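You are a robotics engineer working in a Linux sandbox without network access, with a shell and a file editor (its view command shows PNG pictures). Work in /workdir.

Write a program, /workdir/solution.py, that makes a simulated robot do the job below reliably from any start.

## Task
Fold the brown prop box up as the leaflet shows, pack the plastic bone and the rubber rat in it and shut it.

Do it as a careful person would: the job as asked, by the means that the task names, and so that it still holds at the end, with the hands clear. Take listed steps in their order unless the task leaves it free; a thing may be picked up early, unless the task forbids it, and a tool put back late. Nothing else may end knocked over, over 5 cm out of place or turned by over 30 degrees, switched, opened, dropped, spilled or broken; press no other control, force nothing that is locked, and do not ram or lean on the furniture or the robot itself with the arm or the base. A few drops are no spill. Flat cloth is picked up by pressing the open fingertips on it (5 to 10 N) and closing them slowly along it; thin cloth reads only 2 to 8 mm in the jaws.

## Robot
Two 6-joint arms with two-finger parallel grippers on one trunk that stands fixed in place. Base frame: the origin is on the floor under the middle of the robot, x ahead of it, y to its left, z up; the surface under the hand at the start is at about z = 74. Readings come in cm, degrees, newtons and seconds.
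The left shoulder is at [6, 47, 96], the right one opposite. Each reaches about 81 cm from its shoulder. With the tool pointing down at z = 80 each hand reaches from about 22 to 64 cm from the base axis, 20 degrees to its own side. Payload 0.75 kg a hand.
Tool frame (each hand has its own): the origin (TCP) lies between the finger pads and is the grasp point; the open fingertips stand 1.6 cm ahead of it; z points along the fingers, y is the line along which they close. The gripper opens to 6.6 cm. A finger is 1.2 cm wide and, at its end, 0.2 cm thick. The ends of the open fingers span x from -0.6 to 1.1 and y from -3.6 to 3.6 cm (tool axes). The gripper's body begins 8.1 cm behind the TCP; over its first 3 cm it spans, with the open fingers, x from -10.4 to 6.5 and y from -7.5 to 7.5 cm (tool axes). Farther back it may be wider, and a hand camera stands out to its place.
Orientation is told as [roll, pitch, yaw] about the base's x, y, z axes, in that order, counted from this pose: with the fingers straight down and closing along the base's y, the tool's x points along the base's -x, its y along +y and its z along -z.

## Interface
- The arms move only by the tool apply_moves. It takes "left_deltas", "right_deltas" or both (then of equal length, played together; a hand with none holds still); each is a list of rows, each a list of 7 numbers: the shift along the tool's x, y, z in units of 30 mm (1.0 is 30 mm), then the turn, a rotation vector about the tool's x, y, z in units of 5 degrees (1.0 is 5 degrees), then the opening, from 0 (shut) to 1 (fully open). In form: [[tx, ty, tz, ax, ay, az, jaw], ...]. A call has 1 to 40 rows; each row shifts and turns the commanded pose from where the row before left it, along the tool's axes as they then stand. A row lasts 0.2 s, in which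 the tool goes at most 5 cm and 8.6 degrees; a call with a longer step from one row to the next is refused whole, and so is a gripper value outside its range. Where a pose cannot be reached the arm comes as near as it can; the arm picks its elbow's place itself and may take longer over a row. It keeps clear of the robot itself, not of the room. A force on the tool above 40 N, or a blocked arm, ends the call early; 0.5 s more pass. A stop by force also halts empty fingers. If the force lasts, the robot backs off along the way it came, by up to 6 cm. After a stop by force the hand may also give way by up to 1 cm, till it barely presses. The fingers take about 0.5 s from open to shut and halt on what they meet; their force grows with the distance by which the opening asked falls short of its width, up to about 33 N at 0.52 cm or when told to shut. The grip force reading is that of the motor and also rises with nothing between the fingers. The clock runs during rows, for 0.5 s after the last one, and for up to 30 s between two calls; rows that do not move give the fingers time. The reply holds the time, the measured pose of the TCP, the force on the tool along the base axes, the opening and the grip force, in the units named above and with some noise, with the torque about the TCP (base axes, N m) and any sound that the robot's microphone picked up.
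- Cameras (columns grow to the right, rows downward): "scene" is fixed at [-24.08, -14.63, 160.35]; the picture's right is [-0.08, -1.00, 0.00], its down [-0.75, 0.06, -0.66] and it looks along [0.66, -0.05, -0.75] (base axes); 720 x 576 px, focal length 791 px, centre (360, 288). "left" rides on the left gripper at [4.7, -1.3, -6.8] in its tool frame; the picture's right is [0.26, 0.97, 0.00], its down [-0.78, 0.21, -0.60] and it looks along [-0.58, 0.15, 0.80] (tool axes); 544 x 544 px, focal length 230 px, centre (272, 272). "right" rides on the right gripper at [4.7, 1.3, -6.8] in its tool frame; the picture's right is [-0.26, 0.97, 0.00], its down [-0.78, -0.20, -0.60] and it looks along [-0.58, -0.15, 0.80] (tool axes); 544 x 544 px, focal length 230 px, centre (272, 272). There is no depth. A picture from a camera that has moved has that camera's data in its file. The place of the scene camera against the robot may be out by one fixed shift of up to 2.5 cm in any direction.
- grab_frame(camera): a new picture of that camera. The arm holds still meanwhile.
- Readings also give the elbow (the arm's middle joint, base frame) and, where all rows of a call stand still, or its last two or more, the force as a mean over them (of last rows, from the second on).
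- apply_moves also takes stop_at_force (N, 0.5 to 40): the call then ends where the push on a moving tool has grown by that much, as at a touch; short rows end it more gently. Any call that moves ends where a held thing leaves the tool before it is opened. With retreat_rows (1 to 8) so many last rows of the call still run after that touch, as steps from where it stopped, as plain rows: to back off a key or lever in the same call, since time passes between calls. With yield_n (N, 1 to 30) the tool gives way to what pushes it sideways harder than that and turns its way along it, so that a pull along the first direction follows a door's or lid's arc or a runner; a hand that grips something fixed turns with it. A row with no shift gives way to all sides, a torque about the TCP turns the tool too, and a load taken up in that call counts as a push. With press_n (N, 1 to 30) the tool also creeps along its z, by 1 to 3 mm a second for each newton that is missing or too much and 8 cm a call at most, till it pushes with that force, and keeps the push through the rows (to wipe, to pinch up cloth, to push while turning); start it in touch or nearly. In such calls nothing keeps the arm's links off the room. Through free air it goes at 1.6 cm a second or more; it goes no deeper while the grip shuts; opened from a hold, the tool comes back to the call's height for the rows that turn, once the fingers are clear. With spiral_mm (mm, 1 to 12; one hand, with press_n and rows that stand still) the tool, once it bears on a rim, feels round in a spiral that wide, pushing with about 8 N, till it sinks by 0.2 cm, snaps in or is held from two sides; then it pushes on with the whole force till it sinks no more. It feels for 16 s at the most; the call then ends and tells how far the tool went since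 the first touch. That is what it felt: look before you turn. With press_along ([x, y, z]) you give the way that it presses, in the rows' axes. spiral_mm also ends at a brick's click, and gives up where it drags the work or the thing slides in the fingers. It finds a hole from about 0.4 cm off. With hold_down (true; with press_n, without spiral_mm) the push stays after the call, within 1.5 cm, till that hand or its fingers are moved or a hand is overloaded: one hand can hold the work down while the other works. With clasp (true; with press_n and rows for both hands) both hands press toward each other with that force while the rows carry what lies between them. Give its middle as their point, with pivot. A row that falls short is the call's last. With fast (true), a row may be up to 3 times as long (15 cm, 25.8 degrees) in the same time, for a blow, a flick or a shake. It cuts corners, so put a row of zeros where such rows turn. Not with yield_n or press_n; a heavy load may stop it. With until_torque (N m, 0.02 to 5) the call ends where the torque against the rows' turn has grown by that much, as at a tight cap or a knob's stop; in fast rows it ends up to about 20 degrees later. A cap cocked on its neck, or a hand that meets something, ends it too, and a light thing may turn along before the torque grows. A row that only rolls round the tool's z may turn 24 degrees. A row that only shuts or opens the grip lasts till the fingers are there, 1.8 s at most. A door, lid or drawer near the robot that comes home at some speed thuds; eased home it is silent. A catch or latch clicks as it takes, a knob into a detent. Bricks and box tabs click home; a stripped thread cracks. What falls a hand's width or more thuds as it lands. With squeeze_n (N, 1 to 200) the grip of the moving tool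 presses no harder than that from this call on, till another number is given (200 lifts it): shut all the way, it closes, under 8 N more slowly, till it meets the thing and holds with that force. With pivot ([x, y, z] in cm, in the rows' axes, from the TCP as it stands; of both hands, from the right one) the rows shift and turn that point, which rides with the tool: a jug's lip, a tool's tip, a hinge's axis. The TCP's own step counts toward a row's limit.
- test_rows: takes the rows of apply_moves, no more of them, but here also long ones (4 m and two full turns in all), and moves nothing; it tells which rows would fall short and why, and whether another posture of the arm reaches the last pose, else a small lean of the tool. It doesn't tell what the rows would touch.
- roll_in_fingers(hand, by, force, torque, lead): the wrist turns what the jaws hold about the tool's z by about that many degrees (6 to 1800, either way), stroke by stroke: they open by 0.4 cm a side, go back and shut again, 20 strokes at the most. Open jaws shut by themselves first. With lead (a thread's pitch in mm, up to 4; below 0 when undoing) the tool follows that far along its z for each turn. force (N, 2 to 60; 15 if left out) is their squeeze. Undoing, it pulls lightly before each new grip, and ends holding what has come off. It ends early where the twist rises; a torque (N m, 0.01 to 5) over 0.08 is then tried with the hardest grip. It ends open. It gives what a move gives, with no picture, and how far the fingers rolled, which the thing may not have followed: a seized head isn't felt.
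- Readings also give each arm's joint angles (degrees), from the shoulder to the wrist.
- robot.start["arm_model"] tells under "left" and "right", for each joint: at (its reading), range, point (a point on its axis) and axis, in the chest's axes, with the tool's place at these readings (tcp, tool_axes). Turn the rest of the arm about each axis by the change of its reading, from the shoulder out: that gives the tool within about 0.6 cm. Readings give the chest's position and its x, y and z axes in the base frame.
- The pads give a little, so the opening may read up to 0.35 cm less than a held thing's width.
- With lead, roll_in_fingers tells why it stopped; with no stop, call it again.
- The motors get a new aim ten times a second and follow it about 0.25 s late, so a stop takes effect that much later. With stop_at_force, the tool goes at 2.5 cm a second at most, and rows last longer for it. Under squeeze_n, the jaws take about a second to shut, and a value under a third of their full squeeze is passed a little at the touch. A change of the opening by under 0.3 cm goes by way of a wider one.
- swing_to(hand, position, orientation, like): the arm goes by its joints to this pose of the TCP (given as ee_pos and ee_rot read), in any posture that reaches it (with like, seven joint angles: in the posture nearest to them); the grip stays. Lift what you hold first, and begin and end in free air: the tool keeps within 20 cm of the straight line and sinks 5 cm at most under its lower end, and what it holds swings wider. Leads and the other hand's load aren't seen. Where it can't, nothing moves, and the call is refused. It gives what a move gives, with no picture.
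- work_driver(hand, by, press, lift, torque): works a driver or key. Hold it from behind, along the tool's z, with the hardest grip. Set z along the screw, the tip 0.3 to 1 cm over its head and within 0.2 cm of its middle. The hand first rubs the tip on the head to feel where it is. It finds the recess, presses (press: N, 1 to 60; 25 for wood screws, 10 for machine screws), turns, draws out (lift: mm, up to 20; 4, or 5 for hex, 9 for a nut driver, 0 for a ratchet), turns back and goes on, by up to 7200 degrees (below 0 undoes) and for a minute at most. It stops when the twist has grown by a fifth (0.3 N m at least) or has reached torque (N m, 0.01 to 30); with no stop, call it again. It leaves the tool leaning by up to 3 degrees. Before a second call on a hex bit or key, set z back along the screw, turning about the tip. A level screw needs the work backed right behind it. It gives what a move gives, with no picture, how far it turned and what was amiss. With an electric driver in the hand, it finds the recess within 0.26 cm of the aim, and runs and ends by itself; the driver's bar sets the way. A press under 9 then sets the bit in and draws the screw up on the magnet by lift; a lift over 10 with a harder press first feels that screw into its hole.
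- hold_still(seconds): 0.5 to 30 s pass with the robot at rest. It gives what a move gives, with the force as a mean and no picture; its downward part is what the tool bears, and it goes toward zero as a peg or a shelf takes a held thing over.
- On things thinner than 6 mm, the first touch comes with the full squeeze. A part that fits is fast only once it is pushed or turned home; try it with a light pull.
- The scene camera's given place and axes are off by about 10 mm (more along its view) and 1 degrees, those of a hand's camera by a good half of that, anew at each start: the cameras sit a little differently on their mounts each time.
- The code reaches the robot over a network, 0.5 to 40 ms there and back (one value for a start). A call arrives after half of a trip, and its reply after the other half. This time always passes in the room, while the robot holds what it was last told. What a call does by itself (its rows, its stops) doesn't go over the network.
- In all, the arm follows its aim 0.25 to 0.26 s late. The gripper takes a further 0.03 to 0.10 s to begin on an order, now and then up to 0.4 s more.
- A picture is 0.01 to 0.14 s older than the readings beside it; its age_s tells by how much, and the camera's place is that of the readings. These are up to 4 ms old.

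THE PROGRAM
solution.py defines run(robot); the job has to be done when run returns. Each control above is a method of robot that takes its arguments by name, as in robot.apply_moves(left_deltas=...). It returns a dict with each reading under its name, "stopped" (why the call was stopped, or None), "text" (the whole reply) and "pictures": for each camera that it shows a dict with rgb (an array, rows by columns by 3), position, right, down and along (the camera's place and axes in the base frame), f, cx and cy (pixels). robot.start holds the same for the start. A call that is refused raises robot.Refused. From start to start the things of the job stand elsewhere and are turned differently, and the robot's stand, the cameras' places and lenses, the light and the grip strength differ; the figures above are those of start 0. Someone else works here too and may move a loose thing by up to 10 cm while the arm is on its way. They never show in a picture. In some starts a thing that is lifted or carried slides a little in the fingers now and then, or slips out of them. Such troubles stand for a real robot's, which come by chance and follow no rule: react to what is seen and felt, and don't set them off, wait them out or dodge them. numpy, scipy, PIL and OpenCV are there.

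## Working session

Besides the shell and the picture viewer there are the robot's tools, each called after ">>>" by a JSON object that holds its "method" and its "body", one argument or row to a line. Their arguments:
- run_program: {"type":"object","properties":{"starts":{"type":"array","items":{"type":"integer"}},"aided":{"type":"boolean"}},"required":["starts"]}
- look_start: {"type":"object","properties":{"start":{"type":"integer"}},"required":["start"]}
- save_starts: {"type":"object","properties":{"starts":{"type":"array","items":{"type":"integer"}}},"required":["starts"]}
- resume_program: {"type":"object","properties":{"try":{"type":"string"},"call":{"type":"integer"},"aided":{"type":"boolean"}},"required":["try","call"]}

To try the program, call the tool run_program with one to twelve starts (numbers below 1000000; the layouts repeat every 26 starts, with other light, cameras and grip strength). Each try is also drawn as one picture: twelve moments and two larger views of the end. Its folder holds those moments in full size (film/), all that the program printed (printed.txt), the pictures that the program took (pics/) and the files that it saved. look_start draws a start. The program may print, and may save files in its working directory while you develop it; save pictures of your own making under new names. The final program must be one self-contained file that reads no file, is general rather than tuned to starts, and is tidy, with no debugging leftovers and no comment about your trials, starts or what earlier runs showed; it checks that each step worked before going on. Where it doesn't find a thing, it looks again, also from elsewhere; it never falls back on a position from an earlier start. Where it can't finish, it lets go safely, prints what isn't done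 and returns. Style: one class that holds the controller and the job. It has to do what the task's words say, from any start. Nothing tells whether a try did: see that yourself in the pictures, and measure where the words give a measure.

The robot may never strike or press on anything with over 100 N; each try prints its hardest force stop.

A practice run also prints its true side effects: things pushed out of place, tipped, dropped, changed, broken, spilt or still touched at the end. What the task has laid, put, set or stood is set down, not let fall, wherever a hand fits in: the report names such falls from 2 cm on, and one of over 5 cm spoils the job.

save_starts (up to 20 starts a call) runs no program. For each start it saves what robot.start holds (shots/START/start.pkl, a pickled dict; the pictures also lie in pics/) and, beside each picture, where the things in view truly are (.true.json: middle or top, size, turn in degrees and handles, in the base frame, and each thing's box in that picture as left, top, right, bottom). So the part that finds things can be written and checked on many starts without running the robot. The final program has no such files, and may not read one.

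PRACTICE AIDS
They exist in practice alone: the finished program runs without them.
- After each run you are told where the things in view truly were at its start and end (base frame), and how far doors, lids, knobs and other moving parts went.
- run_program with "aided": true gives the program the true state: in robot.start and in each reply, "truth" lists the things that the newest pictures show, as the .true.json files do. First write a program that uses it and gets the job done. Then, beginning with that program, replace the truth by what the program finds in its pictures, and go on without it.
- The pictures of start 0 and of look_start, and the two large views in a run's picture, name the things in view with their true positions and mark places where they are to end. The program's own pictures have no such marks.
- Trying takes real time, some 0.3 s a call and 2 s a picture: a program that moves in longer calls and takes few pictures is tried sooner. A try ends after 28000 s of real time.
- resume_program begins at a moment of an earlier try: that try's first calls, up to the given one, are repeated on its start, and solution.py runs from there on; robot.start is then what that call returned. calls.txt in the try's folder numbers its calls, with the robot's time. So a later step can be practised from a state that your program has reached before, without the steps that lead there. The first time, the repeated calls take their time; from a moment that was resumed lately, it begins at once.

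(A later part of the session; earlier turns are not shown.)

```bash
cd /workdir; cat fin/f_core.py fin/z_dev.py fin/j_run.py
```

```text
# ---------------------------------------------------------------- the controller and the job

class Stuck(Exception):
    """The job cannot go on."""


@dataclass
class Arm:
    q: np.ndarray               # the joint angles wanted
    sent: tuple                 # the pose last commanded
    jaw: float
    tip: tuple
    push: np.ndarray            # the force wanted, in base axes
    direction: np.ndarray       # the way each joint last went, which sets its friction
    bias: np.ndarray            # the learnt rest of each joint's lag
    bias_variance: np.ndarray


# The estimate: errors of both arms and of the scene camera, the box's x, y, yaw, and all fold angles
STATE = {'left': slice(0, 30), 'right': slice(30, 60), 'scene': slice(60, 66), 'box': slice(66, 69), 'folds': slice(69, 84)}
STATION_GRID = range(30, 55, 2), range(-34, 5, 2), range(-42, 43, 6)     # places considered for the box
STATIONS = np.array(list(product(*STATION_GRID)), float)
PARKED = {'left': (vec(21, 25, 103), about(2, -90) @ DOWN), 'right': (vec(29, -45, 104), DOWN)}


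class BoxJob:
    def __init__(self, robot):
        self.robot, self.reply = robot, robot.start
        self.arms = {h: Arm(read_joints(h, self.reply), read_pose(h, self.reply), self.reply[h + '_grip_width'], tuple(TIP),
                            np.zeros(3), np.zeros(6), np.zeros(6), np.ones(6)) for h in HANDS}
        self.state = np.zeros(84)
        self.state[STATE['box']] = 42, -12, 0
        self.doubt = np.diag(np.r_[ARM_ERROR, ARM_ERROR, [1.6] * 3, [.9] * 3, 12, 12, 25, [.2] * len(NAMES)] ** 2)
        self.colours = {}       # the table's colour as each camera sees it
        self.lenses = {}        # each hand's camera as a view in the tool's frame, with what the fingers hide
        self.room = None        # distance to whatever may stand in an arm's way, over the floor plan
        self.table = None       # distance to the edge of the free table top
        self.items = {}         # (x, y, yaw) of the things still on the table
        self.packed = {}        # (x, y, yaw) in the box frame of those in the box
        self.moves = Counter()  # how often each thing has been moved aside
        self.steps, self.margins = plan_steps(), {}
        self.studied = set()    # the hands whose errors have been measured
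        self.fresh = None       # the camera that has seen the box since it was last touched
        self.heard = ''         # the sounds since the front wall was first rolled
        self.locked = False     # whether the front wall has clicked home

    # ------------------------------------------------------------ driving the soft arms

    def call(self, control, **arguments):
        self.reply = getattr(self.robot, control)(**arguments)
        self.heard += ' '.join(line for line in self.reply['text'].split('\n') if line.startswith('heard'))
        return self.reply

    def wait(self, seconds):
        self.call('hold_still', seconds=seconds)

    def width(self, hand):
        return self.reply[hand + '_grip_width']

    def command(self, hand, share=1.):
        """The pose to command so that the arm, with its sag and friction, rests where wanted and pushes as wanted."""
        arm = self.arms[hand]
        tcp, tool, axes, points = forward(hand, arm.q)
        load = gravity_torque(tcp, tool, axes, points)[0] - 6.5
        trail, push = arm.direction * (FRICTION + [0, .1 * load, 0, 0, 0, 0]), share * arm.push
        if push.any():      # friction reads as force too: keep the two together under the robot's force stop
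            friction = np.linalg.lstsq(np.hstack([cross(axes, tcp - points) / 100, axes]), trail * STIFFNESS, rcond=None)[0][:3]
            shares = np.arange(1, .6, -.04)
            felt = np.linalg.norm(friction + shares[:, None] * push, axis=1)
            push = push * shares[np.argmax(felt < max(40, felt.min() + 1.5))]
        strain = cross(axes, tcp + tool @ arm.tip - points) / 100 @ push / STIFFNESS
        return forward(hand, arm.q + trail + strain + arm.bias - [0, .39 + .22 * load, .05, 0, 0, 0])[:2]

    def next_row(self, hand, share=1.):
        arm, (tcp, tool) = self.arms[hand], self.command(hand, share)
        position, frame = arm.sent
        shift, spin = frame.T @ (tcp - position), rotvec(frame.T @ tool)
        scale = 1 / max(1, np.linalg.norm(shift) / 4.8, np.linalg.norm(spin) / 8.4)
        arm.sent = position + frame @ shift * scale, frame @ turn(spin * scale)
        return [float(x) for x in (*(shift * scale / 3), *(spin * scale / 5), np.clip(arm.jaw / OPEN, 0, 1))]

    def play(self, hand, steps, learn=True, retries=2, smooth=False, **options):
        """Go through steps of (joint angles, push, jaw); where a call ends early, go on from there.  True if all were done."""
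        arm, done, misses = self.arms[hand], 0, 0
        while True:
            start = read_joints(hand, self.reply)
            at, run, rows, marks = arm.q if np.linalg.norm(arm.push) > 5 else start, np.zeros(6), [], []
            for i in range(done, len(steps)):
                change = steps[i][0] - at
                going = (change * arm.direction > 0) | (abs(change) > .12)
                direction = np.where(going, np.sign(change), arm.direction)
                run, at = (direction == arm.direction) * run + going * abs(change), np.where(going, steps[i][0], at)
                reverses, arm.direction = (abs(direction - arm.direction) * FRICTION).max() > .9, direction
                for step in [(arm.q, arm.push, arm.jaw)] * bool(reverses and not smooth) + [steps[i]] * (1 + (i == len(steps) - 1)):
                    arm.q, arm.push, arm.jaw = step
                    rows.append(self.next_row(hand))
                    marks.append((i, replace(arm)))
            last = self.send(hand, rows, **options)
            if last is None:
                break
            done, mark = marks[last]
            if self.reply['stopped']:
                self.resume(hand, steps[done][0] - (steps[done - 1][0] if done else start))
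                retries -= 1
            else:       # out of reach: the robot's aim stays at the nearest pose that it can take
                vars(arm).update(vars(mark))
                if not arm.push.any():
                    arm.q = read_joints(hand, self.reply)
                    arm.sent = self.command(hand)
                done, misses = done + 1, misses + 1
            if retries < 0 or misses > 8 or done == len(steps):
                return retries >= 0 and abs(steps[-1][0] - arm.q).max() < 3
        gripping = self.reply[hand + '_grip_force'] > 8 and self.width(hand) > .1
        if np.linalg.norm(arm.push) < 8 and not gripping and (learn or arm.push.any()):
            noise = vec(.15, .17, .3, .6, .3, .8) ** 2 + arm.push.any() * vec(1.2, .5, .3, 1, .8, .5) ** 2
            variance = arm.bias_variance + .03 * noise
            gain = variance / (variance + noise) * (run > .7)
            lag = np.clip(arm.q - read_joints(hand, self.reply), -2, 2)
            arm.bias, arm.bias_variance = arm.bias + gain * lag, variance * (1 - gain) + .01
        return True

    def send(self, hand, rows, **options):
        """Play rows; if they end early, gives the index of the last one."""
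        for first in range(0, len(rows), 40):
            reply = self.call('apply_moves', **{hand + '_deltas': rows[first:first + 40]}, **options)
            why = reply['stopped'] or ''.join(re.findall('out of reach.*', reply['text']))
            if why:
                row = re.search(r'row (\d+)', why)
                return min(len(rows) - 1, first + (int(row.group(1)) - 1 if row else 0))
        return None

    def resume(self, hand, heading):
        """A stop leaves both arms aimed where they stand: take that up, and press again with a hand that holds."""
        for h, arm in self.arms.items():
            arm.sent, arm.bias, arm.bias_variance = read_pose(h, self.reply), np.zeros(6), np.ones(6)
        arm = self.arms[hand]
        arm.q, arm.push, arm.direction = read_joints(hand, self.reply), np.zeros(3), np.zeros(6)
        arm.bias = np.clip(1.25 * heading, -FRICTION, FRICTION)
        for h in HANDS:
            if self.arms[h].push.any():
                self.call('apply_moves', **{h + '_deltas': [self.next_row(h, share) for share in (.3, .6, .8, 1, 1)]})

    def solve(self, hand, way, near=None):
        """Motor angles that truly bring the tool to a pose given in the box frame, or None."""
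        goal = way.carried(*self.frame())
        tcp, tool = goal.tcp, goal.R
        for _ in range(2):
            q = joints_for(hand, tcp, tool, near)
            if q is None:
                return None
            real_tcp, real_tool, _ = true_pose(hand, q, self.state[STATE[hand]])
            tcp, tool = tcp + goal.tcp - real_tcp, goal.R @ real_tool.T @ tool
        q = joints_for(hand, tcp, tool, near)
        return None if q is None or joint_margin(q) < -6 else np.clip(q, *(JOINT_RANGE + [3, -3]).T)

    def in_box(self, way):
        origin, frame = self.frame()
        return way.carried(-frame.T @ origin, frame.T)

    def here(self, hand, measured=False):
        """The hand's pose in the box frame: as wanted, or as read."""
        arm = self.arms[hand]
        tcp, tool, _ = true_pose(hand, read_joints(hand, self.reply) if measured else arm.q, self.state[STATE[hand]])
        return self.in_box(Way(tcp + tool @ arm.tip, tool, arm.jaw, arm.push, tip=arm.tip))

    def move(self, hand, *ways, step=2, **options):
        """Go in straight lines through poses given in the box frame."""
        arm, frame, steps = self.arms[hand], self.frame()[1], []
        arm.tip = ways[0].tip
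        last, q = self.here(hand), arm.q
        for way in ways:
            spin, more = rotvec(way.R @ last.R.T), np.subtract(way.push, last.push)
            count = int(np.ceil(max(way.rows, np.linalg.norm(way.p - last.p) / step, np.linalg.norm(spin) / 5,
                                    np.linalg.norm(more) / 4) - 1e-3))
            for t in np.arange(1, count + 1) / count:
                q = self.solve(hand, replace(way, p=last.p + t * (way.p - last.p), R=turn(t * spin) @ last.R), q)
                if q is None:
                    raise Stuck(f'the {hand} hand cannot reach its work')
                steps.append((q, (frame @ (last.push + t * more)).round(6), last.jaw + t * (way.jaw - last.jaw)))
            last = way
        return self.play(hand, steps, **options)

    def approach(self, hand, *ways):
        """A move that should touch nothing."""
        if not self.move(hand, *ways, retries=0):
            raise Stuck(f'the {hand} hand met something on its way')

    # ------------------------------------------------------------ free air

    def arm_margin(self, hand, tcp, tool, jaw=OPEN, reach=57):
        """How far (cm, roughly) any array of poses in the base frame is from the arm's limits and from obstacles."""
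        q, elbow, stretch = inverse(hand, tcp, tool)
        corners = tcp[..., None, :] + GRIPPER_CORNERS @ np.swapaxes(tool, -1, -2)
        trunk = np.min([np.maximum(corners[..., 0] - 19, corners[..., 2] - 86).min(-1), np.maximum(tcp[..., 0] - 21, tcp[..., 2] - 92),
                        np.linalg.norm((tcp - SHOULDER[hand])[..., :2], axis=-1) - 19], 0)
        margins = [joint_margin(q) / 4 - 1, (q[..., 4] - 12) / 4, reach - stretch, trunk, (corners[..., 2].min(-1) - TABLE_Z) * 3]
        if self.room is not None:
            balls, radii = hand_balls(tcp, tool, jaw)
            forearm = elbow[..., None, :] + (balls[..., len(GRIPPER) - 1, :] - elbow)[..., None, :] * np.arange(4)[:, None] / 4
            margins += [(floor_plan(self.room, balls) - radii).min(-1), floor_plan(self.room, forearm).min(-1) - 4]
        return np.min(margins, 0), q

    def card_points(self):
        """Points all over the box as it now stands, in the base frame."""
        origin, frame = self.frame()
        return origin + box_points(self.state[STATE['folds']]) @ frame.T

    def air_margin(self, hand, poses, jaw):
        """The margin of poses (TCP, axes) that are to touch nothing: not the box, the things or the other hand."""
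        tcp, tool = (np.array(x) for x in zip(*poses))
        balls, radii = hand_balls(tcp, tool, jaw)
        card = self.card_points()
        other = HANDS[hand == 'left']
        other_balls, other_radii = hand_balls(*forward(other, self.arms[other].q)[:2], self.arms[other].jaw)
        margins = [self.arm_margin(hand, tcp, tool, jaw, 60)[0] + 2,
                   (balls[..., 2] - radii).min(-1) - TABLE_Z - 3.5,
                   (np.linalg.norm(balls[:, :, None] - other_balls, axis=-1) - radii[:, None] - other_radii).min((1, 2)) - 2,
                   (cKDTree(card).query(balls)[0] - radii).min(-1) - 1]
        return np.min(margins, 0)

    def swing(self, hand, goal, jaw, **options):
        """Go to joint angles by the route that keeps best clear: direct, higher up, or drawn back."""
        arm = self.arms[hand]

        def detour(q, lift, pull):
            tcp, tool = forward(hand, q)[:2]
            return joints_for(hand, tcp + lift * UP - pull * unit((tcp - SHOULDER[hand]) * [1, 1, 0]), tool, q)

        def spread(route):
            stops, path = [arm.q, *route, goal], []
            for a, b in zip(stops, stops[1:]):
                (p0, r0), (p1, r1) = forward(hand, a)[:2], forward(hand, b)[:2]
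                count = 1 + int(max(abs(b - a).max() / 6, np.linalg.norm(p1 - p0) / 3.5, np.linalg.norm(rotvec(r0.T @ r1)) / 6.5))
                path += [a + (b - a) * t for t in np.arange(1, count + 1) / count]
            return path

        home = joints_for(hand, *PARKED[hand])
        detours = [[]] + [[detour(arm.q, *d), detour(goal, *d)] for d in ((6, 0), (13, 3), (6, 10), (13, 18))]
        detours += [[detour(arm.q, 8, 4), home, detour(goal, 8, 4)], [home]]
        ends = min(1, self.air_margin(hand, [forward(hand, q)[:2] for q in (arm.q, goal)], jaw).min() - .3)
        best = -np.inf, None
        for route in detours:
            if best[0] < ends and all(q is not None for q in route):
                path = spread(route)
                margin = self.air_margin(hand, [forward(hand, q)[:2] for q in path], jaw).min()
                if margin > best[0] + .2:
                    best = margin, path
        return self.play(hand, [(q, np.zeros(3), jaw) for q in best[1]], smooth=True, **options)

    def travel(self, hand, way, **options):
        goal = self.solve(hand, way)
        if goal is None:
            raise Stuck(f'the {hand} hand cannot reach its work')
        self.arms[hand].tip = way.tip
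        return self.swing(hand, goal, way.jaw, **options)

    def park(self, hand):
        goal = joints_for(hand, *PARKED[hand])
        if abs(goal - self.arms[hand].q).max() > 3:
            self.swing(hand, goal, OPEN)

    def draw_back(self, hand):
        """From the start pose: straight back towards the trunk before anything else."""
        tcp, tool = forward(hand, self.arms[hand].q)[:2]
< truncated lines 267-281 >
...[STATE[part]])

    def disturbed(self, shift=1.2, spin=3.):
        """The box has been touched: it may have slid, and its creases may have crept."""
        folds, self.fresh = self.state[STATE['folds']], None
        creep = np.where((folds > 3) & ~(self.locked & HELD_BY_TABS), 1.2, .15)
        self.doubt[66:, 66:] += np.diag(np.r_[shift, shift, spin, creep] ** 2)

    def expect(self, name, angle, spread):
        i = STATE['folds'].start + INDEX[name]
        self.state[i], self.doubt[i], self.doubt[:, i] = angle, 0, 0
        self.doubt[i, i] = spread ** 2

    def shoot(self, camera):
        picture = self.robot.grab_frame(camera=camera)['pictures'][camera]
        return camera, picture, None if camera == 'scene' else read_joints(camera, self.reply)

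    def camera(self, name, picture, q):
        """A camera's true axes (rows) and place in the base frame, and how they depend on the estimate."""
        error = self.state[STATE[name]]
        axes, eye = np.array([picture[k] for k in ('right', 'down', 'along')], float).T, np.array(picture['position'], float)
        if name == 'scene':
            axes, eye, jacobian = turn(error[3:]) @ axes, eye + error[:3], np.eye(6)
        else:
            read_tcp, read_tool = forward(name, q)[:2]
            tcp, tool, jacobian = true_pose(name, q, error)
            axes, eye = tool @ turn(error[9:12]) @ read_tool.T @ axes, tcp + tool @ (read_tool.T @ (eye - read_tcp) + error[6:9])
            jacobian[:3] += np.radians(cross(jacobian[3:].T, eye - tcp).T)
            jacobian[:3, 6:9] = jacobian[3:, 9:12] = tool
        u, _, vt = np.linalg.svd(axes)
        return (u @ vt).T, eye, jacobian

    def view(self, shot):
        """A shot, prepared, with its camera in the base frame but heights counted from the table."""
        name, picture, q = shot
        axes, eye, _ = self.camera(*shot)
        view = prepare(picture, self.colours.get(name, np.zeros(3)))
        view.axes, view.eye = axes, eye - TABLE_Z * UP
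        if name not in self.colours:
            rays = view.rays(np.moveaxis(np.indices(view.tint.shape)[::-1], 0, -1))
            ground = view.eye[:2] - rays[..., :2] * view.eye[2] / np.minimum(rays[..., 2:], -.01)
            where = (ground[..., 0] > 28) & (np.linalg.norm(ground - self.state[STATE['box']][:2] + [0, 6], axis=-1) < 28)
            colour = table_colour(picture['rgb'], where) if where.sum() > 5000 else None
            if colour is None:
                return None
            self.colours[name] = colour
            return self.view(shot)
        if name in HANDS:
            tcp, tool = forward(name, q)[:2]
            hidden = np.minimum(view.hidden, self.lenses.get(name, view).hidden)
            self.lenses[name] = replace(view, axes=axes @ tool, eye=tool.T @ (eye - tcp), hidden=hidden)
        return view

    def interpret(self, shot, view, doubt, guess=None):
        """Fit the box to a shot, afresh or from a guessed change: share and number of points matched, estimate, doubt, change."""
        axes, eye, jacobian = self.camera(*shot)
        state, folds = self.state.copy(), self.state[STATE['folds']].copy()

        def from_box():
            origin, frame = box_frame(state[STATE['box']])
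            view.axes, view.eye = axes @ frame, frame.T @ (eye - origin)
            return origin, frame

        origin, frame = from_box()
        shift, _, spin = np.sqrt(np.diag(doubt)[STATE['box']])
        if shift > 8:
            found = search_box(view, folds, min(2.5 * shift, 32), min(3 * spin, 72))
            state[STATE['box']] += *(frame[:2, :2] @ found[:2]), found[2]
            origin, frame = from_box()
        link = np.zeros((6 + len(NAMES), len(state)))
        link[:6, STATE[shot[0]]], link[6:, STATE['folds']] = jacobian, np.eye(len(NAMES))
        link[[0, 1, 5], [66, 67, 68]], link[:3, 68] = -1, -np.radians(cross(UP, eye - origin))
        link[:6] = np.kron(np.eye(2), frame.T) @ link[:6]
        prior = link @ doubt @ link.T + np.diag(np.r_[[.05] * 3, [.1] * 3, [.3] * len(NAMES)] ** 2)
        if guess is None:
            change, left, hits, share = self.fit(view, folds, prior)
        else:
            change, left, hits, share = fit_edges(view, folds, prior, guess, (2.8, 2, 1.4, 1.1, 1))
            share *= change @ np.linalg.solve(prior, change) < 45
        gain = doubt @ link.T @ np.linalg.inv(prior)
        doubt = doubt - gain @ (prior - left) @ gain.T
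        return share, hits, state + gain @ change, (doubt + doubt.T) / 2, change

    fit = staticmethod(fit_box)

    def update(self, shot, slack=5):
        """Correct the estimate by a shot.  False if it does not fit even with the box moved and its creases off by `slack`."""
        known, view = shot[0] in self.colours, self.view(shot)
        if view is None:
            return False
        fit = self.interpret(shot, view, self.doubt)
        if fit[0] < .82:
            worked = MOVED_BY @ (self.state[STATE['folds']] > 15)
            moved = self.interpret(shot, view, self.doubt + np.diag(np.r_[np.zeros(66), 5, 5, 10, slack * worked] ** 2))
            if moved[0] > max(fit[0] + .1, .78) and moved[1] > fit[1]:
                fit = self.interpret(shot, view, self.doubt, guess=moved[4])
                fit = moved if fit[0] < moved[0] - .05 else fit
        share, hits, state, doubt, _ = fit
        if hits < 35 or share < .7:
            if not known:
                del self.colours[shot[0]]
            return False
        self.state, self.doubt, self.fresh = state, doubt, shot[0]
        return True

    def agreement(self, shot):
        """How well the estimate explains a shot."""
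        (axes, eye, _), (origin, frame) = self.camera(*shot), self.frame()
        view = self.view(shot)
        return likeness(replace(view, axes=axes @ frame, eye=frame.T @ (eye - origin)), self.state[STATE['folds']]) if view else 0

    def look(self, camera, **options):
        return self.update(self.shoot(camera), **options)


# ================================================================ development only
import pickle, time, os, traceback
cv2.setNumThreads(1)
np.set_printoptions(precision=2, suppress=True, linewidth=200)
STD=('clock','ee_pos','ee_rot','force','torque','grip_width','grip_force','joint angles','elbow','chest position','chest axes','mean force')
def V(v,d=1): return '('+','.join(f'{x+0:.{d}f}' for x in np.round(v,d)+0.)+')'
def short(n): return ''.join(w[0] for w in n.split())
class Dev(BoxJob):
    cap=2100
    def __init__(s,robot):
        super().__init__(robot); s.out=open('log.txt','w'); s.calls=0; s.T={}; s.shots=[]; s.verbose=0; s.told={}; s.note(robot.start); s.t0=time.time()
    def say(s,*a): print(f'#{s.calls}',*a,file=s.out,flush=True)
    def note(s,r):
        for t in r.get('truth',[]): s.T[t['name'].replace('brown prop box ','')]=t
    def call(s,control,**k):
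        if s.reply['clock']>s.cap: raise StopIteration
        r=super().call(control,**k); s.calls+=1; s.note(r)
        extra=[l for l in r['text'].split('\n') if l.split(':')[0].replace('left_','').replace('right_','') not in STD and 'allow a turn' not in l and 'stops so far' not in l]
        extra=' '.join(extra).replace('stopped: ','').replace('the force on the tool passed its limit','F').replace(' hand','').replace('out of reach, approached as far as the arm can','OUT').split('(the readings')[0].split('; the commanded')[0]
        if extra: s.say('  !',extra[:330],*[V(s.here(h,True).p) for h in HANDS if h+'_deltas' in k])
        return r
    def shoot(s,camera):
        r=s.robot.grab_frame(camera=camera); s.calls+=1; s.note(r); s.seen=[t['name'].replace('brown prop box ','') for t in r.get('truth',[])]
        shot=(camera,r['pictures'][camera],None if camera=='scene' else read_joints(camera,s.reply)); s.shot_no=s.calls
        pic={k:v for k,v in shot[1].items() if k!='rgb'}; pic['rgb']=cv2.imencode('.png',shot[1]['rgb'])[1]
        pickle.dump(dict(shot=(camera,pic,shot[2]),state=s.state.copy(),doubt=s.doubt.astype(np.float64),colours=dict(s.colours),T=dict(s.T),items=dict(s.items)),open(f'shot{s.calls:03d}.pkl','wb'))
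        return shot
    def fit(s,view,folds,prior):
        r=fit_box(view,folds,prior); s.fits.append(r); s.scanned=np.flatnonzero(np.diag(prior)[6:]>16); return r
    def errors(s):
        b=s.T.get('brown prop box'); f=s.state[STATE['folds']]; sd=s.spread('folds'); x=s.state[STATE['box']]
        e='' if not b else 'e'+V([*(x[:2]-b['centre'][:2]),wrap(x[2]-b['yaw']-180)])
        tr=lambda n:s.T[n]['now'] if n in s.T else np.nan
        return V(x,0)+e+' '+' '.join(f"{short(n)}={f[i]:.0f}~{sd[i]:.0f}"+(f'/{tr(n):.0f}' if n in s.T else '') for i,n in enumerate(NAMES) if i in s.scanned or abs(f[i]-tr(n))>5)
    def update(s,shot,**k):
        s.scanned=[]; s.fits=[]; ok=super().update(shot,**k)
        s.say('  look',shot[0][0],'ok' if ok else 'BAD',*[f'{r[2]}:{r[3]:.2f}' for r in s.fits],s.errors()); return ok
    def sight(s,name,shot,middle,half):
        ok=super().sight(name,shot,middle,half); t=s.T.get(name)
        s.say('  sight',name,ok,V(s.items[name]) if ok else '',V([*(s.items[name][:2]-t['centre'][:2]),wrap(s.items[name][2]-t['yaw'],180)]) if ok and t else ''); return ok
    def drag(s,goal): s.say(' drag',V(s.state[66:69],0),'->',V(goal,0)); super().drag(goal)
    def stroke(s,f,a,sq,dip,**k):
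        r=super().stroke(f,a,sq,dip,**k); s.say(f' stroke {a:.0f} sq{sq:.0f}',V(f.along[:2],0),f.slant,f.corner,'peak',r and round(r)); return r
    def overbend(s,f,a,*k): s.say(f' overbend {a:.0f}'); return super().overbend(f,a,*k)
    def plan_carry(s,name,*a,**k):
        r=super().plan_carry(name,*a,**k); s.say(' carry',name,f'{r[0]:.1f}',r[1],*([V(r[2],0),V(r[3][0].R[:,2])] if r[1] else [])); return r
    def move(s,hand,*ways,**k):
        r=super().move(hand,*ways,**k)
        if s.verbose:
            h=s.here(hand,True); p=h.p; s.say('   ',hand[0],V(p),'e'+V(p-ways[-1].p),'r'+V(rotvec(h.R@ways[-1].R.T)),f'j{ways[-1].jaw:.1f}',f'w{s.width(hand):.1f}','F'+V(s.frame()[1].T@s.reply[hand+'_force'],0),s.spy())
        return r
    def spy(s):
        if not s.T or s.verbose<2: return ''
        s.note(s.robot.grab_frame(camera='scene')); s.calls+=1; now={short(n):round(s.T[n]['now']) for n in NAMES if n in s.T and 'now' in s.T[n]}; b=s.T['brown prop box']; x=s.state[66:69]
        o=' '.join(f'{k}={v}' for k,v in now.items() if abs(v-s.told.get(k,0))>2); s.told.update({k:v for k,v in now.items() if abs(v-s.told.get(k,0))>2})
        return o+' B'+V([*((b['centre'][:2]-x[:2])@s.frame()[1][:2,:2]),wrap(b['yaw']+180-x[2])])
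    def store(s):
        d={k:v for k,v in s.__dict__.items() if k not in('robot','reply','out','steps','margins','fits','last_fit','verbose','last','verb','t0')}; d['arms']={h:vars(a) for h,a in s.arms.items()}
        d['lenses']={h:{k:(x if k in('f','centre','hidden','axes','eye') else None) for k,x in vars(a).items()} for h,a in s.lenses.items()}
        pickle.dump(d,open(f'state{s.calls}.pkl','wb'))
    def load(s,f):
        s.__dict__.update(pickle.load(open(f,'rb'))); s.arms={h:Arm(**a) for h,a in s.arms.items()}; s.lenses={h:View(**{'small_card':None,**a}) for h,a in s.lenses.items()}
    def perform(s,title,work):
        i=[t for t,_,_ in s.stages()].index(title); s.verbose=s.verb.get(i,0); s.say(f'== {i} {title} t={s.reply["clock"]:.0f} real={time.time()-s.t0:.0f}'); s.store()
        if i>s.last: raise StopIteration
        work(); s.verbose=0
    def setback(s,title,trouble): s.say('== SETBACK',title,str(trouble)[:200]); s.verbose=0
    def go(s,last=99,verbose={}):
        s.last,s.verb=last,verbose
        try: s.run()
        except StopIteration: pass
        except Exception as e: s.say('== FAIL',traceback.format_exc()[-900:])
        s.say('== END',f't={s.reply["clock"]:.0f} real={time.time()-s.t0:.0f}',s.lid_is_shut(),list(s.packed))

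    # ------------------------------------------------------------ the job

    def stages(self):
        """Each stage's title, whether its result is in place, and its work."""
        yield 'finding the things', self.table is not None, self.survey
        yield 'measuring the right hand', 'right' in self.studied, partial(self.study, 'right', 7)
        for name in ('right side', 'left side'):
            yield f'raising the {name}', self.locked or self.angle(name) > 70, partial(self.crease, name, 81, 76, WALL_BENDING)
        for name in ('left front ear', 'right front ear', 'left back ear', 'right back ear'):
            yield f'turning the {name} in', self.locked or self.angle(name) > 64, partial(self.turn_ear, name)
        yield 'creasing the top of the front wall', self.locked or self.inner_slope() > 38, self.bend_wall_top
        yield 'locking the front wall', self.locked, self.roll_front_wall
        for name in ('left lid wing', 'right lid wing'):
            yield f'raising the {name}', self.angle(name) > 80, partial(self.crease, name, 90, 84, WING_BENDING)
        yield 'creasing the lid flap', self.angle('lid flap') > 48, partial(self.crease, 'lid flap', 56, 50, WING_BENDING[:3])
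        yield 'raising the back wall', self.angle('back wall') + self.angle('lid') > 16, self.raise_back_wall
        for name in (RAT, BONE):
            yield f'packing the {name}', name in self.packed, partial(self.pack, name)
        yield 'shutting the lid', self.lid_is_shut(), self.shut

    def perform(self, title, work):
        work()

    def run(self):
        """Go through the stages; after a setback, look at the box afresh and take up whatever is not in place."""
        setbacks, title = Counter(), None
        while max(setbacks.values(), default=0) < 3:
            try:
                if setbacks and self.table is not None:
                    self.disturbed(1.5, 4)
                    self.find_box('right')
                for title, done, work in self.stages():
                    if not done:
                        self.perform(title, work)
                self.let_go()
                return
            except (Stuck, self.robot.Refused) as trouble:
                setbacks[title] += 1
                self.setback(title, trouble)
                self.let_go()
        print('Not done:', '; '.join(title for title, done, _ in self.stages() if not done))

    def setback(self, title, trouble):
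        print(f'Setback in {title}: {trouble}')

    def let_go(self):
        """Stop pressing, set down whatever is held, and take both hands clear."""
        for hand in HANDS:
            way = self.here(hand, measured=True)
            with suppress(Stuck, self.robot.Refused):
                if way.p[2] < 12:
                    wide = min(OPEN, self.width(hand) + 1.5)
                    self.move(hand, way.raised(0, rows=3), way.raised(.3, jaw=wide, rows=3), way.raised(12 - way.p[2], jaw=wide), learn=False)
        for hand in HANDS:
            with suppress(self.robot.Refused):
                self.park(hand)
```

```bash
cd /workdir; cat fin/g_plan.py fin/i_pack.py
```

```text
    # ------------------------------------------------------------ looking about

    def role_margins(self, role, poses, obstacles=None):
        """The margin of each of a role's options (columns) with its work at each of some poses (rows)."""
        origin, frame = box_frame(poses)
        tcp, tool = origin[:, None] + role.tcps @ np.swapaxes(frame, 1, 2), frame[:, None] @ role.tools
        margin, q = self.arm_margin(role.hand, tcp, tool, role.ways[0].jaw, role.reach)
        if obstacles:
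            centres, radii = hand_balls(tcp, tool, role.ways[0].jaw)
            margin = np.minimum(margin, 1 + 2 * (obstacles.query(centres, distance_upper_bound=7)[0] - radii).min(-1))
        wrapped = np.maximum.reduceat(q[..., 5], role.starts, 1) - np.minimum.reduceat(q[..., 5], role.starts, 1) > 215
        return np.minimum.reduceat(margin, role.starts, 1) - 9 * wrapped

    def in_the_clear(self, hand, ways):
        """Those of some poses in the box frame that the hand can take in free air, with their margins."""
        goals = [way.carried(*self.frame()) for way in ways]
        return self.air_margin(hand, [(goal.tcp, goal.R) for goal in goals], OPEN) - 1.5

    def overviews(self, hand, target, heights):
        """Poses from which a hand's camera sees a point of the box frame well, with the joint angles for them."""
        tools = [aim(lean(*down), vec(*polar(yaw), 0)) for down in [(0, 0), *product(range(0, 360, 60), (20, 38))] for yaw in range(0, 360, 30)]
        ways = [viewing(target, tool, height) for tool in tools if tool[2] @ [-.4, 0, .9] < -.66 for height in heights]
        margins = self.in_the_clear(hand, ways)
        found = [(way, self.solve(hand, way)) for way, margin in zip(ways, margins) if margin > min(1.5, margins.max() - 1)]
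        return [(way, q) for way, q in found if q is not None]

    def study(self, hand, count):
        """Look at the box from very different postures, which shows where the hand truly is against its readings."""
        self.studied.add(hand)
        self.park(HANDS[hand == 'left'])
        targets = ((0, 0), (0, -16)) if hand == 'right' else ((0, 4), (0, 12))
        postures = np.array([q for target in targets for _, q in self.overviews(hand, target, (9, 14))])
        if not len(postures):
            return
        steepness = [forward(hand, q)[1][2] @ [.4, 0, -.9] for q in postures]
        chosen, weight = [postures[np.argmax(steepness)]], vec(1, 1, 1, 1.5, 1.5, .5)
        while len(chosen) < count:
            chosen.append(postures[np.linalg.norm((postures[:, None] - chosen) * weight, axis=-1).min(1).argmax()])
        for q in chosen[:1] + sorted(chosen[1:], key=lambda q: q[5] * (1 if chosen[0][5] < 0 else -1)):
            self.swing(hand, q, OPEN)
            self.look(hand)

    def best_outlook(self, hand, outlooks):
        """Of some poses, and those higher up or nearer the box's middle, the one in the clear that shows the work best."""
        lens, spot, ways = self.lenses[hand], outlooks[0].p * [1, 1, 0], []
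        for way, inward, height in product(outlooks, (0, 4, 8), (0, 3, 6, 10)):
            ways.append(way.shifted(height * UP - inward * unit(spot + [0, 2, 0]), jaw=OPEN))
        margins = self.in_the_clear(hand, ways)

        def cost(way):
            view = replace(lens, axes=lens.axes @ way.R.T, eye=way.tcp + way.R @ lens.eye)
            return shortcoming(view, self.state[STATE['folds']], self.spread('folds'), spot) + .07 * np.linalg.norm(way.p - ways[0].p)

        return min((way for way, margin in zip(ways, margins) if margin > min(0, margins.max() - .1)), key=cost)

    def locate(self, hand, outlooks):
        """Look at the box with the hand turned as it will work; if that fails, from elsewhere."""
        here, near = self.here(hand), outlooks[0]
        if self.fresh == hand and np.linalg.norm(here.p - near.p) < 14 and np.linalg.norm(rotvec(here.R.T @ near.R)) < 25:
            return
        self.travel(hand, self.best_outlook(hand, outlooks))
        if not self.look(hand):
            self.find_box(hand)
            self.travel(hand, self.best_outlook(hand, outlooks))
            self.look(hand)

    def find_box(self, hand, slack=10):
        for height in (15, 21, 26):
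            postures = [q for _, q in self.overviews(hand, (0, -2), (height,))]
            for sign in (1, -1) if postures else ():
                self.swing(hand, min(postures, key=lambda q: abs(q[5] + 60 * sign) + abs(q[3]) + abs(q[4] - 80)), OPEN)
                if self.look(hand, slack=slack):
                    return
                slack = 22
        if not self.look('scene', slack=slack):
            raise Stuck('the box cannot be made out')

    def survey(self):
        """Find the box, the two things and the free part of the table."""
        for hand in ('right', 'left'):
            self.draw_back(hand)
        shots = [self.shoot('scene')]
        found = self.update(shots[0])
        for x, y, tilt, flip in ((37, -42, -25, 1), (39, -25, 0, 1), (40, -12, 20, 1), (40, -4, 42, 1), (37, -8, 32, -1)):
            self.swing('right', joints_for('right', vec(x, y, 104), aim(lean(90, tilt), vec(-flip, 0, 0))), OPEN)
            shots.append(self.shoot('right'))
            found |= self.update(shots[-1])
        if not found:
            self.find_box('right')
        views = [self.view(shot) for shot in shots if shot[0] in self.colours]
        sightings = {name: max((find_item(v, name, vec(48, 2), 30) for v in views), key=lambda x: x[0]) for name in (RAT, BONE)}
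        self.items = {name: pose for name, (score, pose) in sightings.items() if score > ITEM_SEEN}
        self.table, self.room = map_room(views, np.vstack([self.card_points()[:, :2], *map(item_points, self.items.values())]))
        for name in sightings.keys() - self.items.keys():
            self.find_thing(name)

    # ------------------------------------------------------------ where the box should lie

    def place_margin(self, step, poses):
        """How well the box lies on the table at some poses, as far as a step needs."""
        origin, frame = box_frame(poses)
        support, card = (origin[:, None, :2] + points[:, :2] @ np.swapaxes(frame[:, :2, :2], 1, 2) for points in (step.support, step.outline))
        return np.min([2 * floor_plan(self.table, support).min(1), floor_plan(self.table, card).min(1) + 9,
                       floor_plan(self.room, card).min(1) - 1.5, card[..., 1].min(1) + 62,
                       (card[..., 0] - np.where(step.outline[:, 2] > 1, 21, 17)).min(1)], 0)

    def step_margin(self, step, poses):
        margin = self.place_margin(step, poses)
        for role in step.roles:
            hopeful = np.flatnonzero(margin > -4)
            for part in np.array_split(hopeful, len(hopeful) // 400 + 1) if len(hopeful) else ():
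                margin[part] = np.minimum(margin[part], self.role_margins(role, poses[part]).max(1))
        return margin

    @staticmethod
    def item_gap(zone, poses, points):
        """The gap between a zone in the box frame, at some poses, and a thing along `points`."""
        local = (points - poses[..., None, :2]) @ about(2, poses[..., 2])[..., :2, :2]
        return zone.query(local, distance_upper_bound=12)[0].min(-1) - 2.3

    def route(self, name):
        """Where the box should lie for this step and each later one: well within reach, with few moves."""
        names = list(self.steps)[list(self.steps).index(name):]
        poses, values, value = np.vstack([self.state[STATE['box']], STATIONS]), [], np.zeros(1)
        for step in map(self.steps.get, names[::-1]):
            if step not in self.margins:
                grid = self.step_margin(step, STATIONS).reshape([len(axis) for axis in STATION_GRID])
                self.margins[step] = (grid - .3 * np.minimum(4, grid - minimum_filter(grid, 3))).ravel()
            margin = np.r_[self.step_margin(step, poses[:1]), self.margins[step]]
            cost = .12 * np.maximum(3 - margin, 0) ** 2 + 2 * np.maximum(.3 - margin, 0)
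            for thing, item in self.items.items():
                cost += (.3 + .4 * self.moves[thing]) * (self.item_gap(step.zone, poses, item_points(item)) < 1.5)
            if step is self.steps[name]:
                cost[0] -= .7 * (margin[0] > .8)
                cost += .06 * abs(poses[:, 2] - poses[0, 2]) * (not wall_pinches(self.state[STATE['folds']]))
            value = cost + np.minimum(value, value.min() + 1.3)
            values.insert(0, value)
        chosen = [0]
        for value in values:
            effort = abs(poses - poses[chosen[-1]]) @ [.01, .01, .02]
            chosen.append(np.argmin(value + effort + (effort > 0)))
        return dict(zip(names, poses[chosen[1:]]))

    def choose(self, name):
        """The best means for each role of a step, with the box where it is."""
        pose = self.state[STATE['box']][None]
        return [role.means[np.argmax(np.minimum(self.role_margins(role, pose)[0], 2.5) + role.merits)] for role in self.steps[name].roles]

    def arrange(self, name, outlooks):
        """Bring the box to where a step can be done, clear the way and have a close look; gives the means for the step."""
        step = self.steps[name]
        hand = step.roles[0].hand
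        for attempt in range(6):
            route = self.route(name)
            if self.clear_way(route):
                continue
            away = abs(route[name] - self.state[STATE['box']]) @ [1, 1, .25]
            if attempt < 5 and away > 3 * (self.step_margin(step, self.state[STATE['box']][None])[0] > -.3):
                self.drag(route[name])
                continue
            if hand not in self.studied:
                self.study(hand, 7)
            self.park(HANDS[hand == 'left'])
            before = self.state[STATE['box']].copy()
            self.locate(hand, outlooks(*self.choose(name)))
            if abs(self.state[STATE['box']] - before) @ [1, 1, .3] < 1.5:
                break
        if self.step_margin(step, self.state[STATE['box']][None])[0] < -2:
            raise Stuck(f'there is no room to fold the {name}')
        return self.choose(name)

    def drag_path(self, goal, pinched):
        """Poses from here to a goal; a card that is only pressed on turns only while it slides, so it goes round in circles."""
        start = self.state[STATE['box']]
        change = goal - start
        laps = 0 if pinched else np.ceil(max(0, abs(change[2]) / 1.5 - np.linalg.norm(change[:2]) - 3) / 14)
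        t = np.linspace(0, 1, 8 + 12 * int(laps))[:, None]
        return start + t * change + 2.2 * np.hstack([1 - cos(360 * laps * t), sin(360 * laps * t), 0 * t])

    def plan_drag(self, goal, ways, pinched):
        """The best of some holds on the box for taking it to a goal: its worth, the hold, and whether it is a pinch."""
        obstacles = cKDTree(raised_card(self.state[STATE['folds']]))
        options = [(way, [way, way.raised(7)], -2 * (1 + way.R[2, 2])) for way in ways if clearance(way, obstacles) > .6]
        if not options:
            return -99, None, pinched
        role, path = Role('right', options), self.drag_path(goal, pinched)
        origin, frame = box_frame(path)
        support = floor_plan(self.table, origin[:, None] + np.array([way.p for way in role.means]) @ np.swapaxes(frame, 1, 2))
        worth = np.minimum(self.role_margins(role, path), support - 4 + 99 * pinched).min(0).clip(None, 3) + role.merits
        return worth.max() + 2.4 * pinched, role.means[worth.argmax()], pinched

    def drag(self, goal):
        """Slide the box over the table: by a raised side wall, or else with both open fingertips pressed on it."""
        self.park('left')
        _, way, pinched = max(self.plan_drag(goal, wall_pinches(self.state[STATE['folds']]), True),
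                              self.plan_drag(goal, blank_presses(), False), key=lambda plan: plan[0])
        if way is None:
            raise Stuck('there is no hold on the box to move it by')
        self.locate('right', [way.raised(7)])
        self.approach('right', way.raised(6))
        if pinched:
            self.approach('right', way)
            held = way.raised(.15, jaw=0)
            self.move('right', replace(held, rows=6), squeeze_n=12, learn=False)
        else:
            held = replace(way, push=-11 * UP)
            self.touch_down('right', held)
        self.move('right', *(self.in_box(held.carried(*box_frame(pose))) for pose in self.drag_path(goal, pinched)), step=1.2, smooth=True)
        self.state[STATE['box']] = goal
        self.move('right', replace(way, rows=4), way.raised(1.3, rows=3), way.raised(7), learn=False)
        self.disturbed(*((.8, 2) if pinched else (1.5, 7)))
        self.locate('right', [way.raised(7)])

    def touch_down(self, hand, way):
        """Come down on the card and press as `way` says."""
        self.approach(hand, way.raised(1))
        self.move(hand, replace(way, push=-3 * UP, rows=3), replace(way, rows=4))

    def lift_off(self, hand, height=10):
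        way = self.here(hand)
        self.move(hand, way.raised(0, rows=4), way.raised(1.3, rows=3), way.raised(height), learn=False)

    # ------------------------------------------------------------ the bone and the rat

    def sight(self, name, shot, middle, half):
        """Look for a loose thing in a shot and note where it is."""
        view = self.view(shot)
        score, pose = find_item(view, name, middle, half) if view else (0, None)
        if score > ITEM_SEEN:
            self.items[name] = pose
        return score > ITEM_SEEN

    def find_thing(self, name):
        """Search for a loose thing: where it last was, then all over the table, with either hand's camera."""
        places = [pose[:2] for pose in [self.items.pop(name, None)] if pose is not None] + [vec(38, 12), vec(56, 14), vec(46, -12)]
        for height, place, hand in product((14, 22), places, HANDS):
            origin, frame = self.frame()
            postures = [q for _, q in self.overviews(hand, (place - origin[:2]) @ frame[:2, :2], (height,))]
            if postures:
                self.park(HANDS[hand == 'left'])
                self.swing(hand, min(postures, key=lambda q: abs(q[3:] - [0, 80, 90 * (height > 14)]).sum()), OPEN)
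                if self.sight(name, self.shoot(hand), place, 22):
                    return
        raise Stuck(f'the {name} is nowhere to be seen')

    def in_the_way(self, name):
        """Points on the raised card and on the other things, in the base frame."""
        origin, frame = self.frame()
        others = [pose for other, pose in self.items.items() if other != name] + [self.from_box(pose) for pose in self.packed.values()]
        bodies = [np.c_[item_points(pose) + side * polar(pose[2] + 90), [TABLE_Z + 2] * 5] for pose in others for side in (-1.2, 1.2)]
        return cKDTree(np.vstack([origin + raised_card(self.state[STATE['folds']]) @ frame.T, *bodies]))

    def from_box(self, pose):
        origin, frame = self.frame()
        return vec(*(origin[:2] + frame[:2, :2] @ pose[:2]), pose[2] + self.state[STATE['box']][2])

    def plan_carry(self, name, spots, merits, hands=HANDS):
        """The best way to take a thing to one of some spots: its margin, the hand, the spot and the hand's poses."""
        twists = np.repeat([0, -20, 20], 2)
        picks, obstacles, plans = self.items[name] + np.outer(twists + [0, 180] * 3, [0, 0, 1]), self.in_the_way(name), []
        for hand in hands if len(spots) else ():
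            role = grasp_role(hand)
            margin = np.minimum(self.role_margins(role, picks, obstacles)[:, None], self.role_margins(role, spots, obstacles))
            spin = wrap(spots[:, 2] - picks[:, 2:])
            worth = np.minimum(margin, 2) + role.merits + (merits - .003 * abs(spin) - .02 * abs(twists)[:, None])[..., None]
            for i, j, k in zip(*np.unravel_index(np.argsort(-worth, None)[:60], worth.shape)):
                path = picks[i] + np.linspace(0, 1, 7)[:, None] * vec(*(spots[j] - picks[i])[:2], spin[i, j])
                ways = [role.means[k].raised(7.5).carried(*box_frame(pose)) for pose in path]
                margins, q = self.arm_margin(hand, np.array([w.tcp for w in ways]), np.array([w.R for w in ways]), 3, 59.5)
                if margins.min() > min(0, margin[i, j, k]) - .5 and abs(np.diff(q, axis=0)).max() < 60:
                    plans.append((worth[i, j, k], margin[i, j, k], hand, path[-1], [self.in_box(w) for w in ways]))
                    break
        return max(plans, key=lambda plan: plan[0])[1:] if plans else (-9, None, None, None)

    def inspect(self, hand, way):
        """A shot of the place of a grasp, with the hand turned about as for the grasp."""
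        choices = list(product((0, 15, -15, 30, -30), (11, 15, 19)))
        ways = [viewing(way.p[:2], way.R @ about(1, tilt), height, .28) for tilt, height in choices]
        costs = [abs(tilt) / 30 + height / 8 + 15 * max(0, w.R[2] @ [-.3, 0, .95] + .8) for (tilt, height), w in zip(choices, ways)]
        self.travel(hand, ways[np.argmin(costs - 4 * np.minimum(self.in_the_clear(hand, ways), 0))])
        return self.shoot(hand)

    def pick_up(self, hand, pick):
        """Come down round a thing, a little to one side if a finger lands on it, and shut the fingers."""
        closing, fingers = pick.R[:, 1], pick.R[:, 2]
        self.travel(hand, pick.raised(7.5, jaw=OPEN))
        for aside in (0, 1, -1):
            grasp = pick.shifted(-aside * np.copysign(1, closing[2]) * closing * [1, 1, 0], jaw=OPEN)
            around = grasp.raised(1.6 * abs(closing[2]))
            self.move(hand, around.shifted(UP - 2.5 * fingers))
            self.move(hand, around, step=1)
            if self.here(hand, measured=True).p[2] < around.p[2] + .8:
                break
        self.move(hand, replace(grasp, jaw=0, rows=4), replace(grasp, jaw=0, rows=4), squeeze_n=16, learn=False)

    def carry(self, name, destinations, floor=0.):
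        """Take a thing to the best of the spots that `destinations` gives, and note where it ends up.  False if none can be reached."""
        for _ in range(4):
            margin, hand, spot, ways = self.plan_carry(name, *destinations())
            if margin < -2:
                return False
            if hand not in self.studied:
                self.study(hand, 7)
                continue
            self.park(HANDS[hand == 'left'])
            before = self.items[name]
            if not self.sight(name, self.inspect(hand, ways[0]), before[:2], 14):
                self.find_thing(name)
            if np.linalg.norm((self.items[name] - before)[:2]) < 3:
                break
        margin, hand, spot, ways = self.plan_carry(name, *destinations(), hands=[hand])
        if margin < -2:
            return False
        place = ways[-1].raised(floor - 7.4)
        self.pick_up(hand, ways[0].raised(-7.5))
        wide = min(self.width(hand) + 1.8, 5.4)
        for leg in (ways[:1], ways[1:], [place.raised(2), place]):
            if .7 < self.width(hand) < 5:
                if floor and leg[-1] is place:
                    self.look(hand, slack=0)
                self.move(hand, *(replace(way, jaw=0) for way in leg), step=3)
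        if not .7 < self.width(hand) < 5:
            here = self.here(hand)
            self.move(hand, replace(here, jaw=wide, rows=3), here.raised(max(1, 10 - here.p[2]), jaw=wide))
            self.items[name] = self.from_box(vec(*here.p[:2], 0))
            self.find_thing(name)
            return True
        self.items[name] = self.from_box(vec(*place.p[:2], spot[2] - self.state[STATE['box']][2]))
        self.move(hand, replace(place, jaw=0, rows=2), replace(place, jaw=wide, rows=4), place.raised(7, jaw=wide), place.raised(10, jaw=OPEN))
        self.disturbed(.3, 1)
        shot = self.inspect(hand, place)
        if floor:
            self.update(shot)
        self.sight(name, shot, self.items[name][:2], 6)
        return True

    def swept(self, route):
        """For each step of a route, the zones that it and the way there need, each with a pose of the box."""
        last = self.state[STATE['box']]
        for name, pose in route.items():
            step = self.steps[name]
            yield [(step.zone, pose)] + [(step.footprint, between) for between in np.linspace(last, pose, 6) if (pose != last).any()]
            last = pose

    def resting_places(self, name, route, least=-9):
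        """Spots on the table where a thing stays out of the way for as long as possible, and their merits."""
        spots = np.array(list(product(range(26, 68, 2), range(-44, 36, 2), range(0, 180, 30))), float)
        points = spots[:, None, :2] + np.arange(-4, 4.1, 2)[:, None] * polar(spots[:, 2]).T[:, None]
        gap, gaps = np.minimum(2 * floor_plan(self.table, points) - 5, 2 * floor_plan(self.room, points) - 9).min(1), []
        for pose in (pose for other, pose in self.items.items() if other != name):
            gap = np.minimum(gap, 2 * cKDTree(item_points(pose)).query(points)[0].min(1) - 10)
        for stage in self.swept(route):
            for zone, pose in stage:
                hopeful = gap > -2
                gap[hopeful] = np.minimum(gap[hopeful], self.item_gap(zone, pose, points[hopeful]))
            gaps.append(np.minimum(gap, 5))
        stretch = np.min([np.linalg.norm(spots[:, :2] - SHOULDER[hand][:2], axis=1) + 6 * (hand == 'right') for hand in HANDS], 0)
        merits = .6 * np.mean(gaps, 0) + 2 * np.minimum(gaps[0] - 1.5, 0) - .08 * stretch
        best = [i for i in np.argsort(-merits)[:80] if gaps[0][i] > least]
        return np.vstack([spots[best], spots[best] + [0, 0, 180]]), np.tile(merits[best], 2)

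    def clear_way(self, route):
        """Move aside a thing that lies in the way of a route's first step.  True if one was handled."""
        for name, pose in self.items.items():
            gap = min(self.item_gap(*needed, item_points(pose)) for needed in next(self.swept(route)))
            if self.moves[name] < 5 and gap < .5 and self.carry(name, partial(self.resting_places, name, route, gap + 1)):
                self.moves[name] += 1
                return True
        return False

    def slots(self):
        """Spots in the tray, clear of the wings and the flap that are to come down into it and of what is packed."""
        spots = np.array([(x, -1.3, yaw + half) for x in (-3.2, -2.6, 2.6, 3.2) for yaw in (80, 90, 100) for half in (0, 180)])
        gaps = np.array([min([tray_margin(spot)] + [cKDTree(item_points(pose)).query(item_points(spot))[0].min() - 4.4
                                                    for pose in self.packed.values()]) for spot in spots])
        return np.array([self.from_box(spot) for spot in spots]), np.minimum(gaps, 1) + 3 * np.minimum(gaps, 0)

    def pack(self, name):
        for attempt in range(6):
            if self.plan_carry(name, *self.slots())[0] < .3 and attempt in (0, 2):
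                self.carry(name, partial(self.resting_places, name, self.route('lid')))
                continue
            self.carry(name, self.slots, floor=.3)
            origin, frame = self.frame()
            pose = vec(*((self.items[name][:2] - origin[:2]) @ frame[:2, :2]), self.items[name][2] - self.state[STATE['box']][2])
            if tray_margin(pose) > -.8:
                self.packed[name] = pose
                del self.items[name]
                return
        raise Stuck(f'the {name} cannot be put in the box')
```

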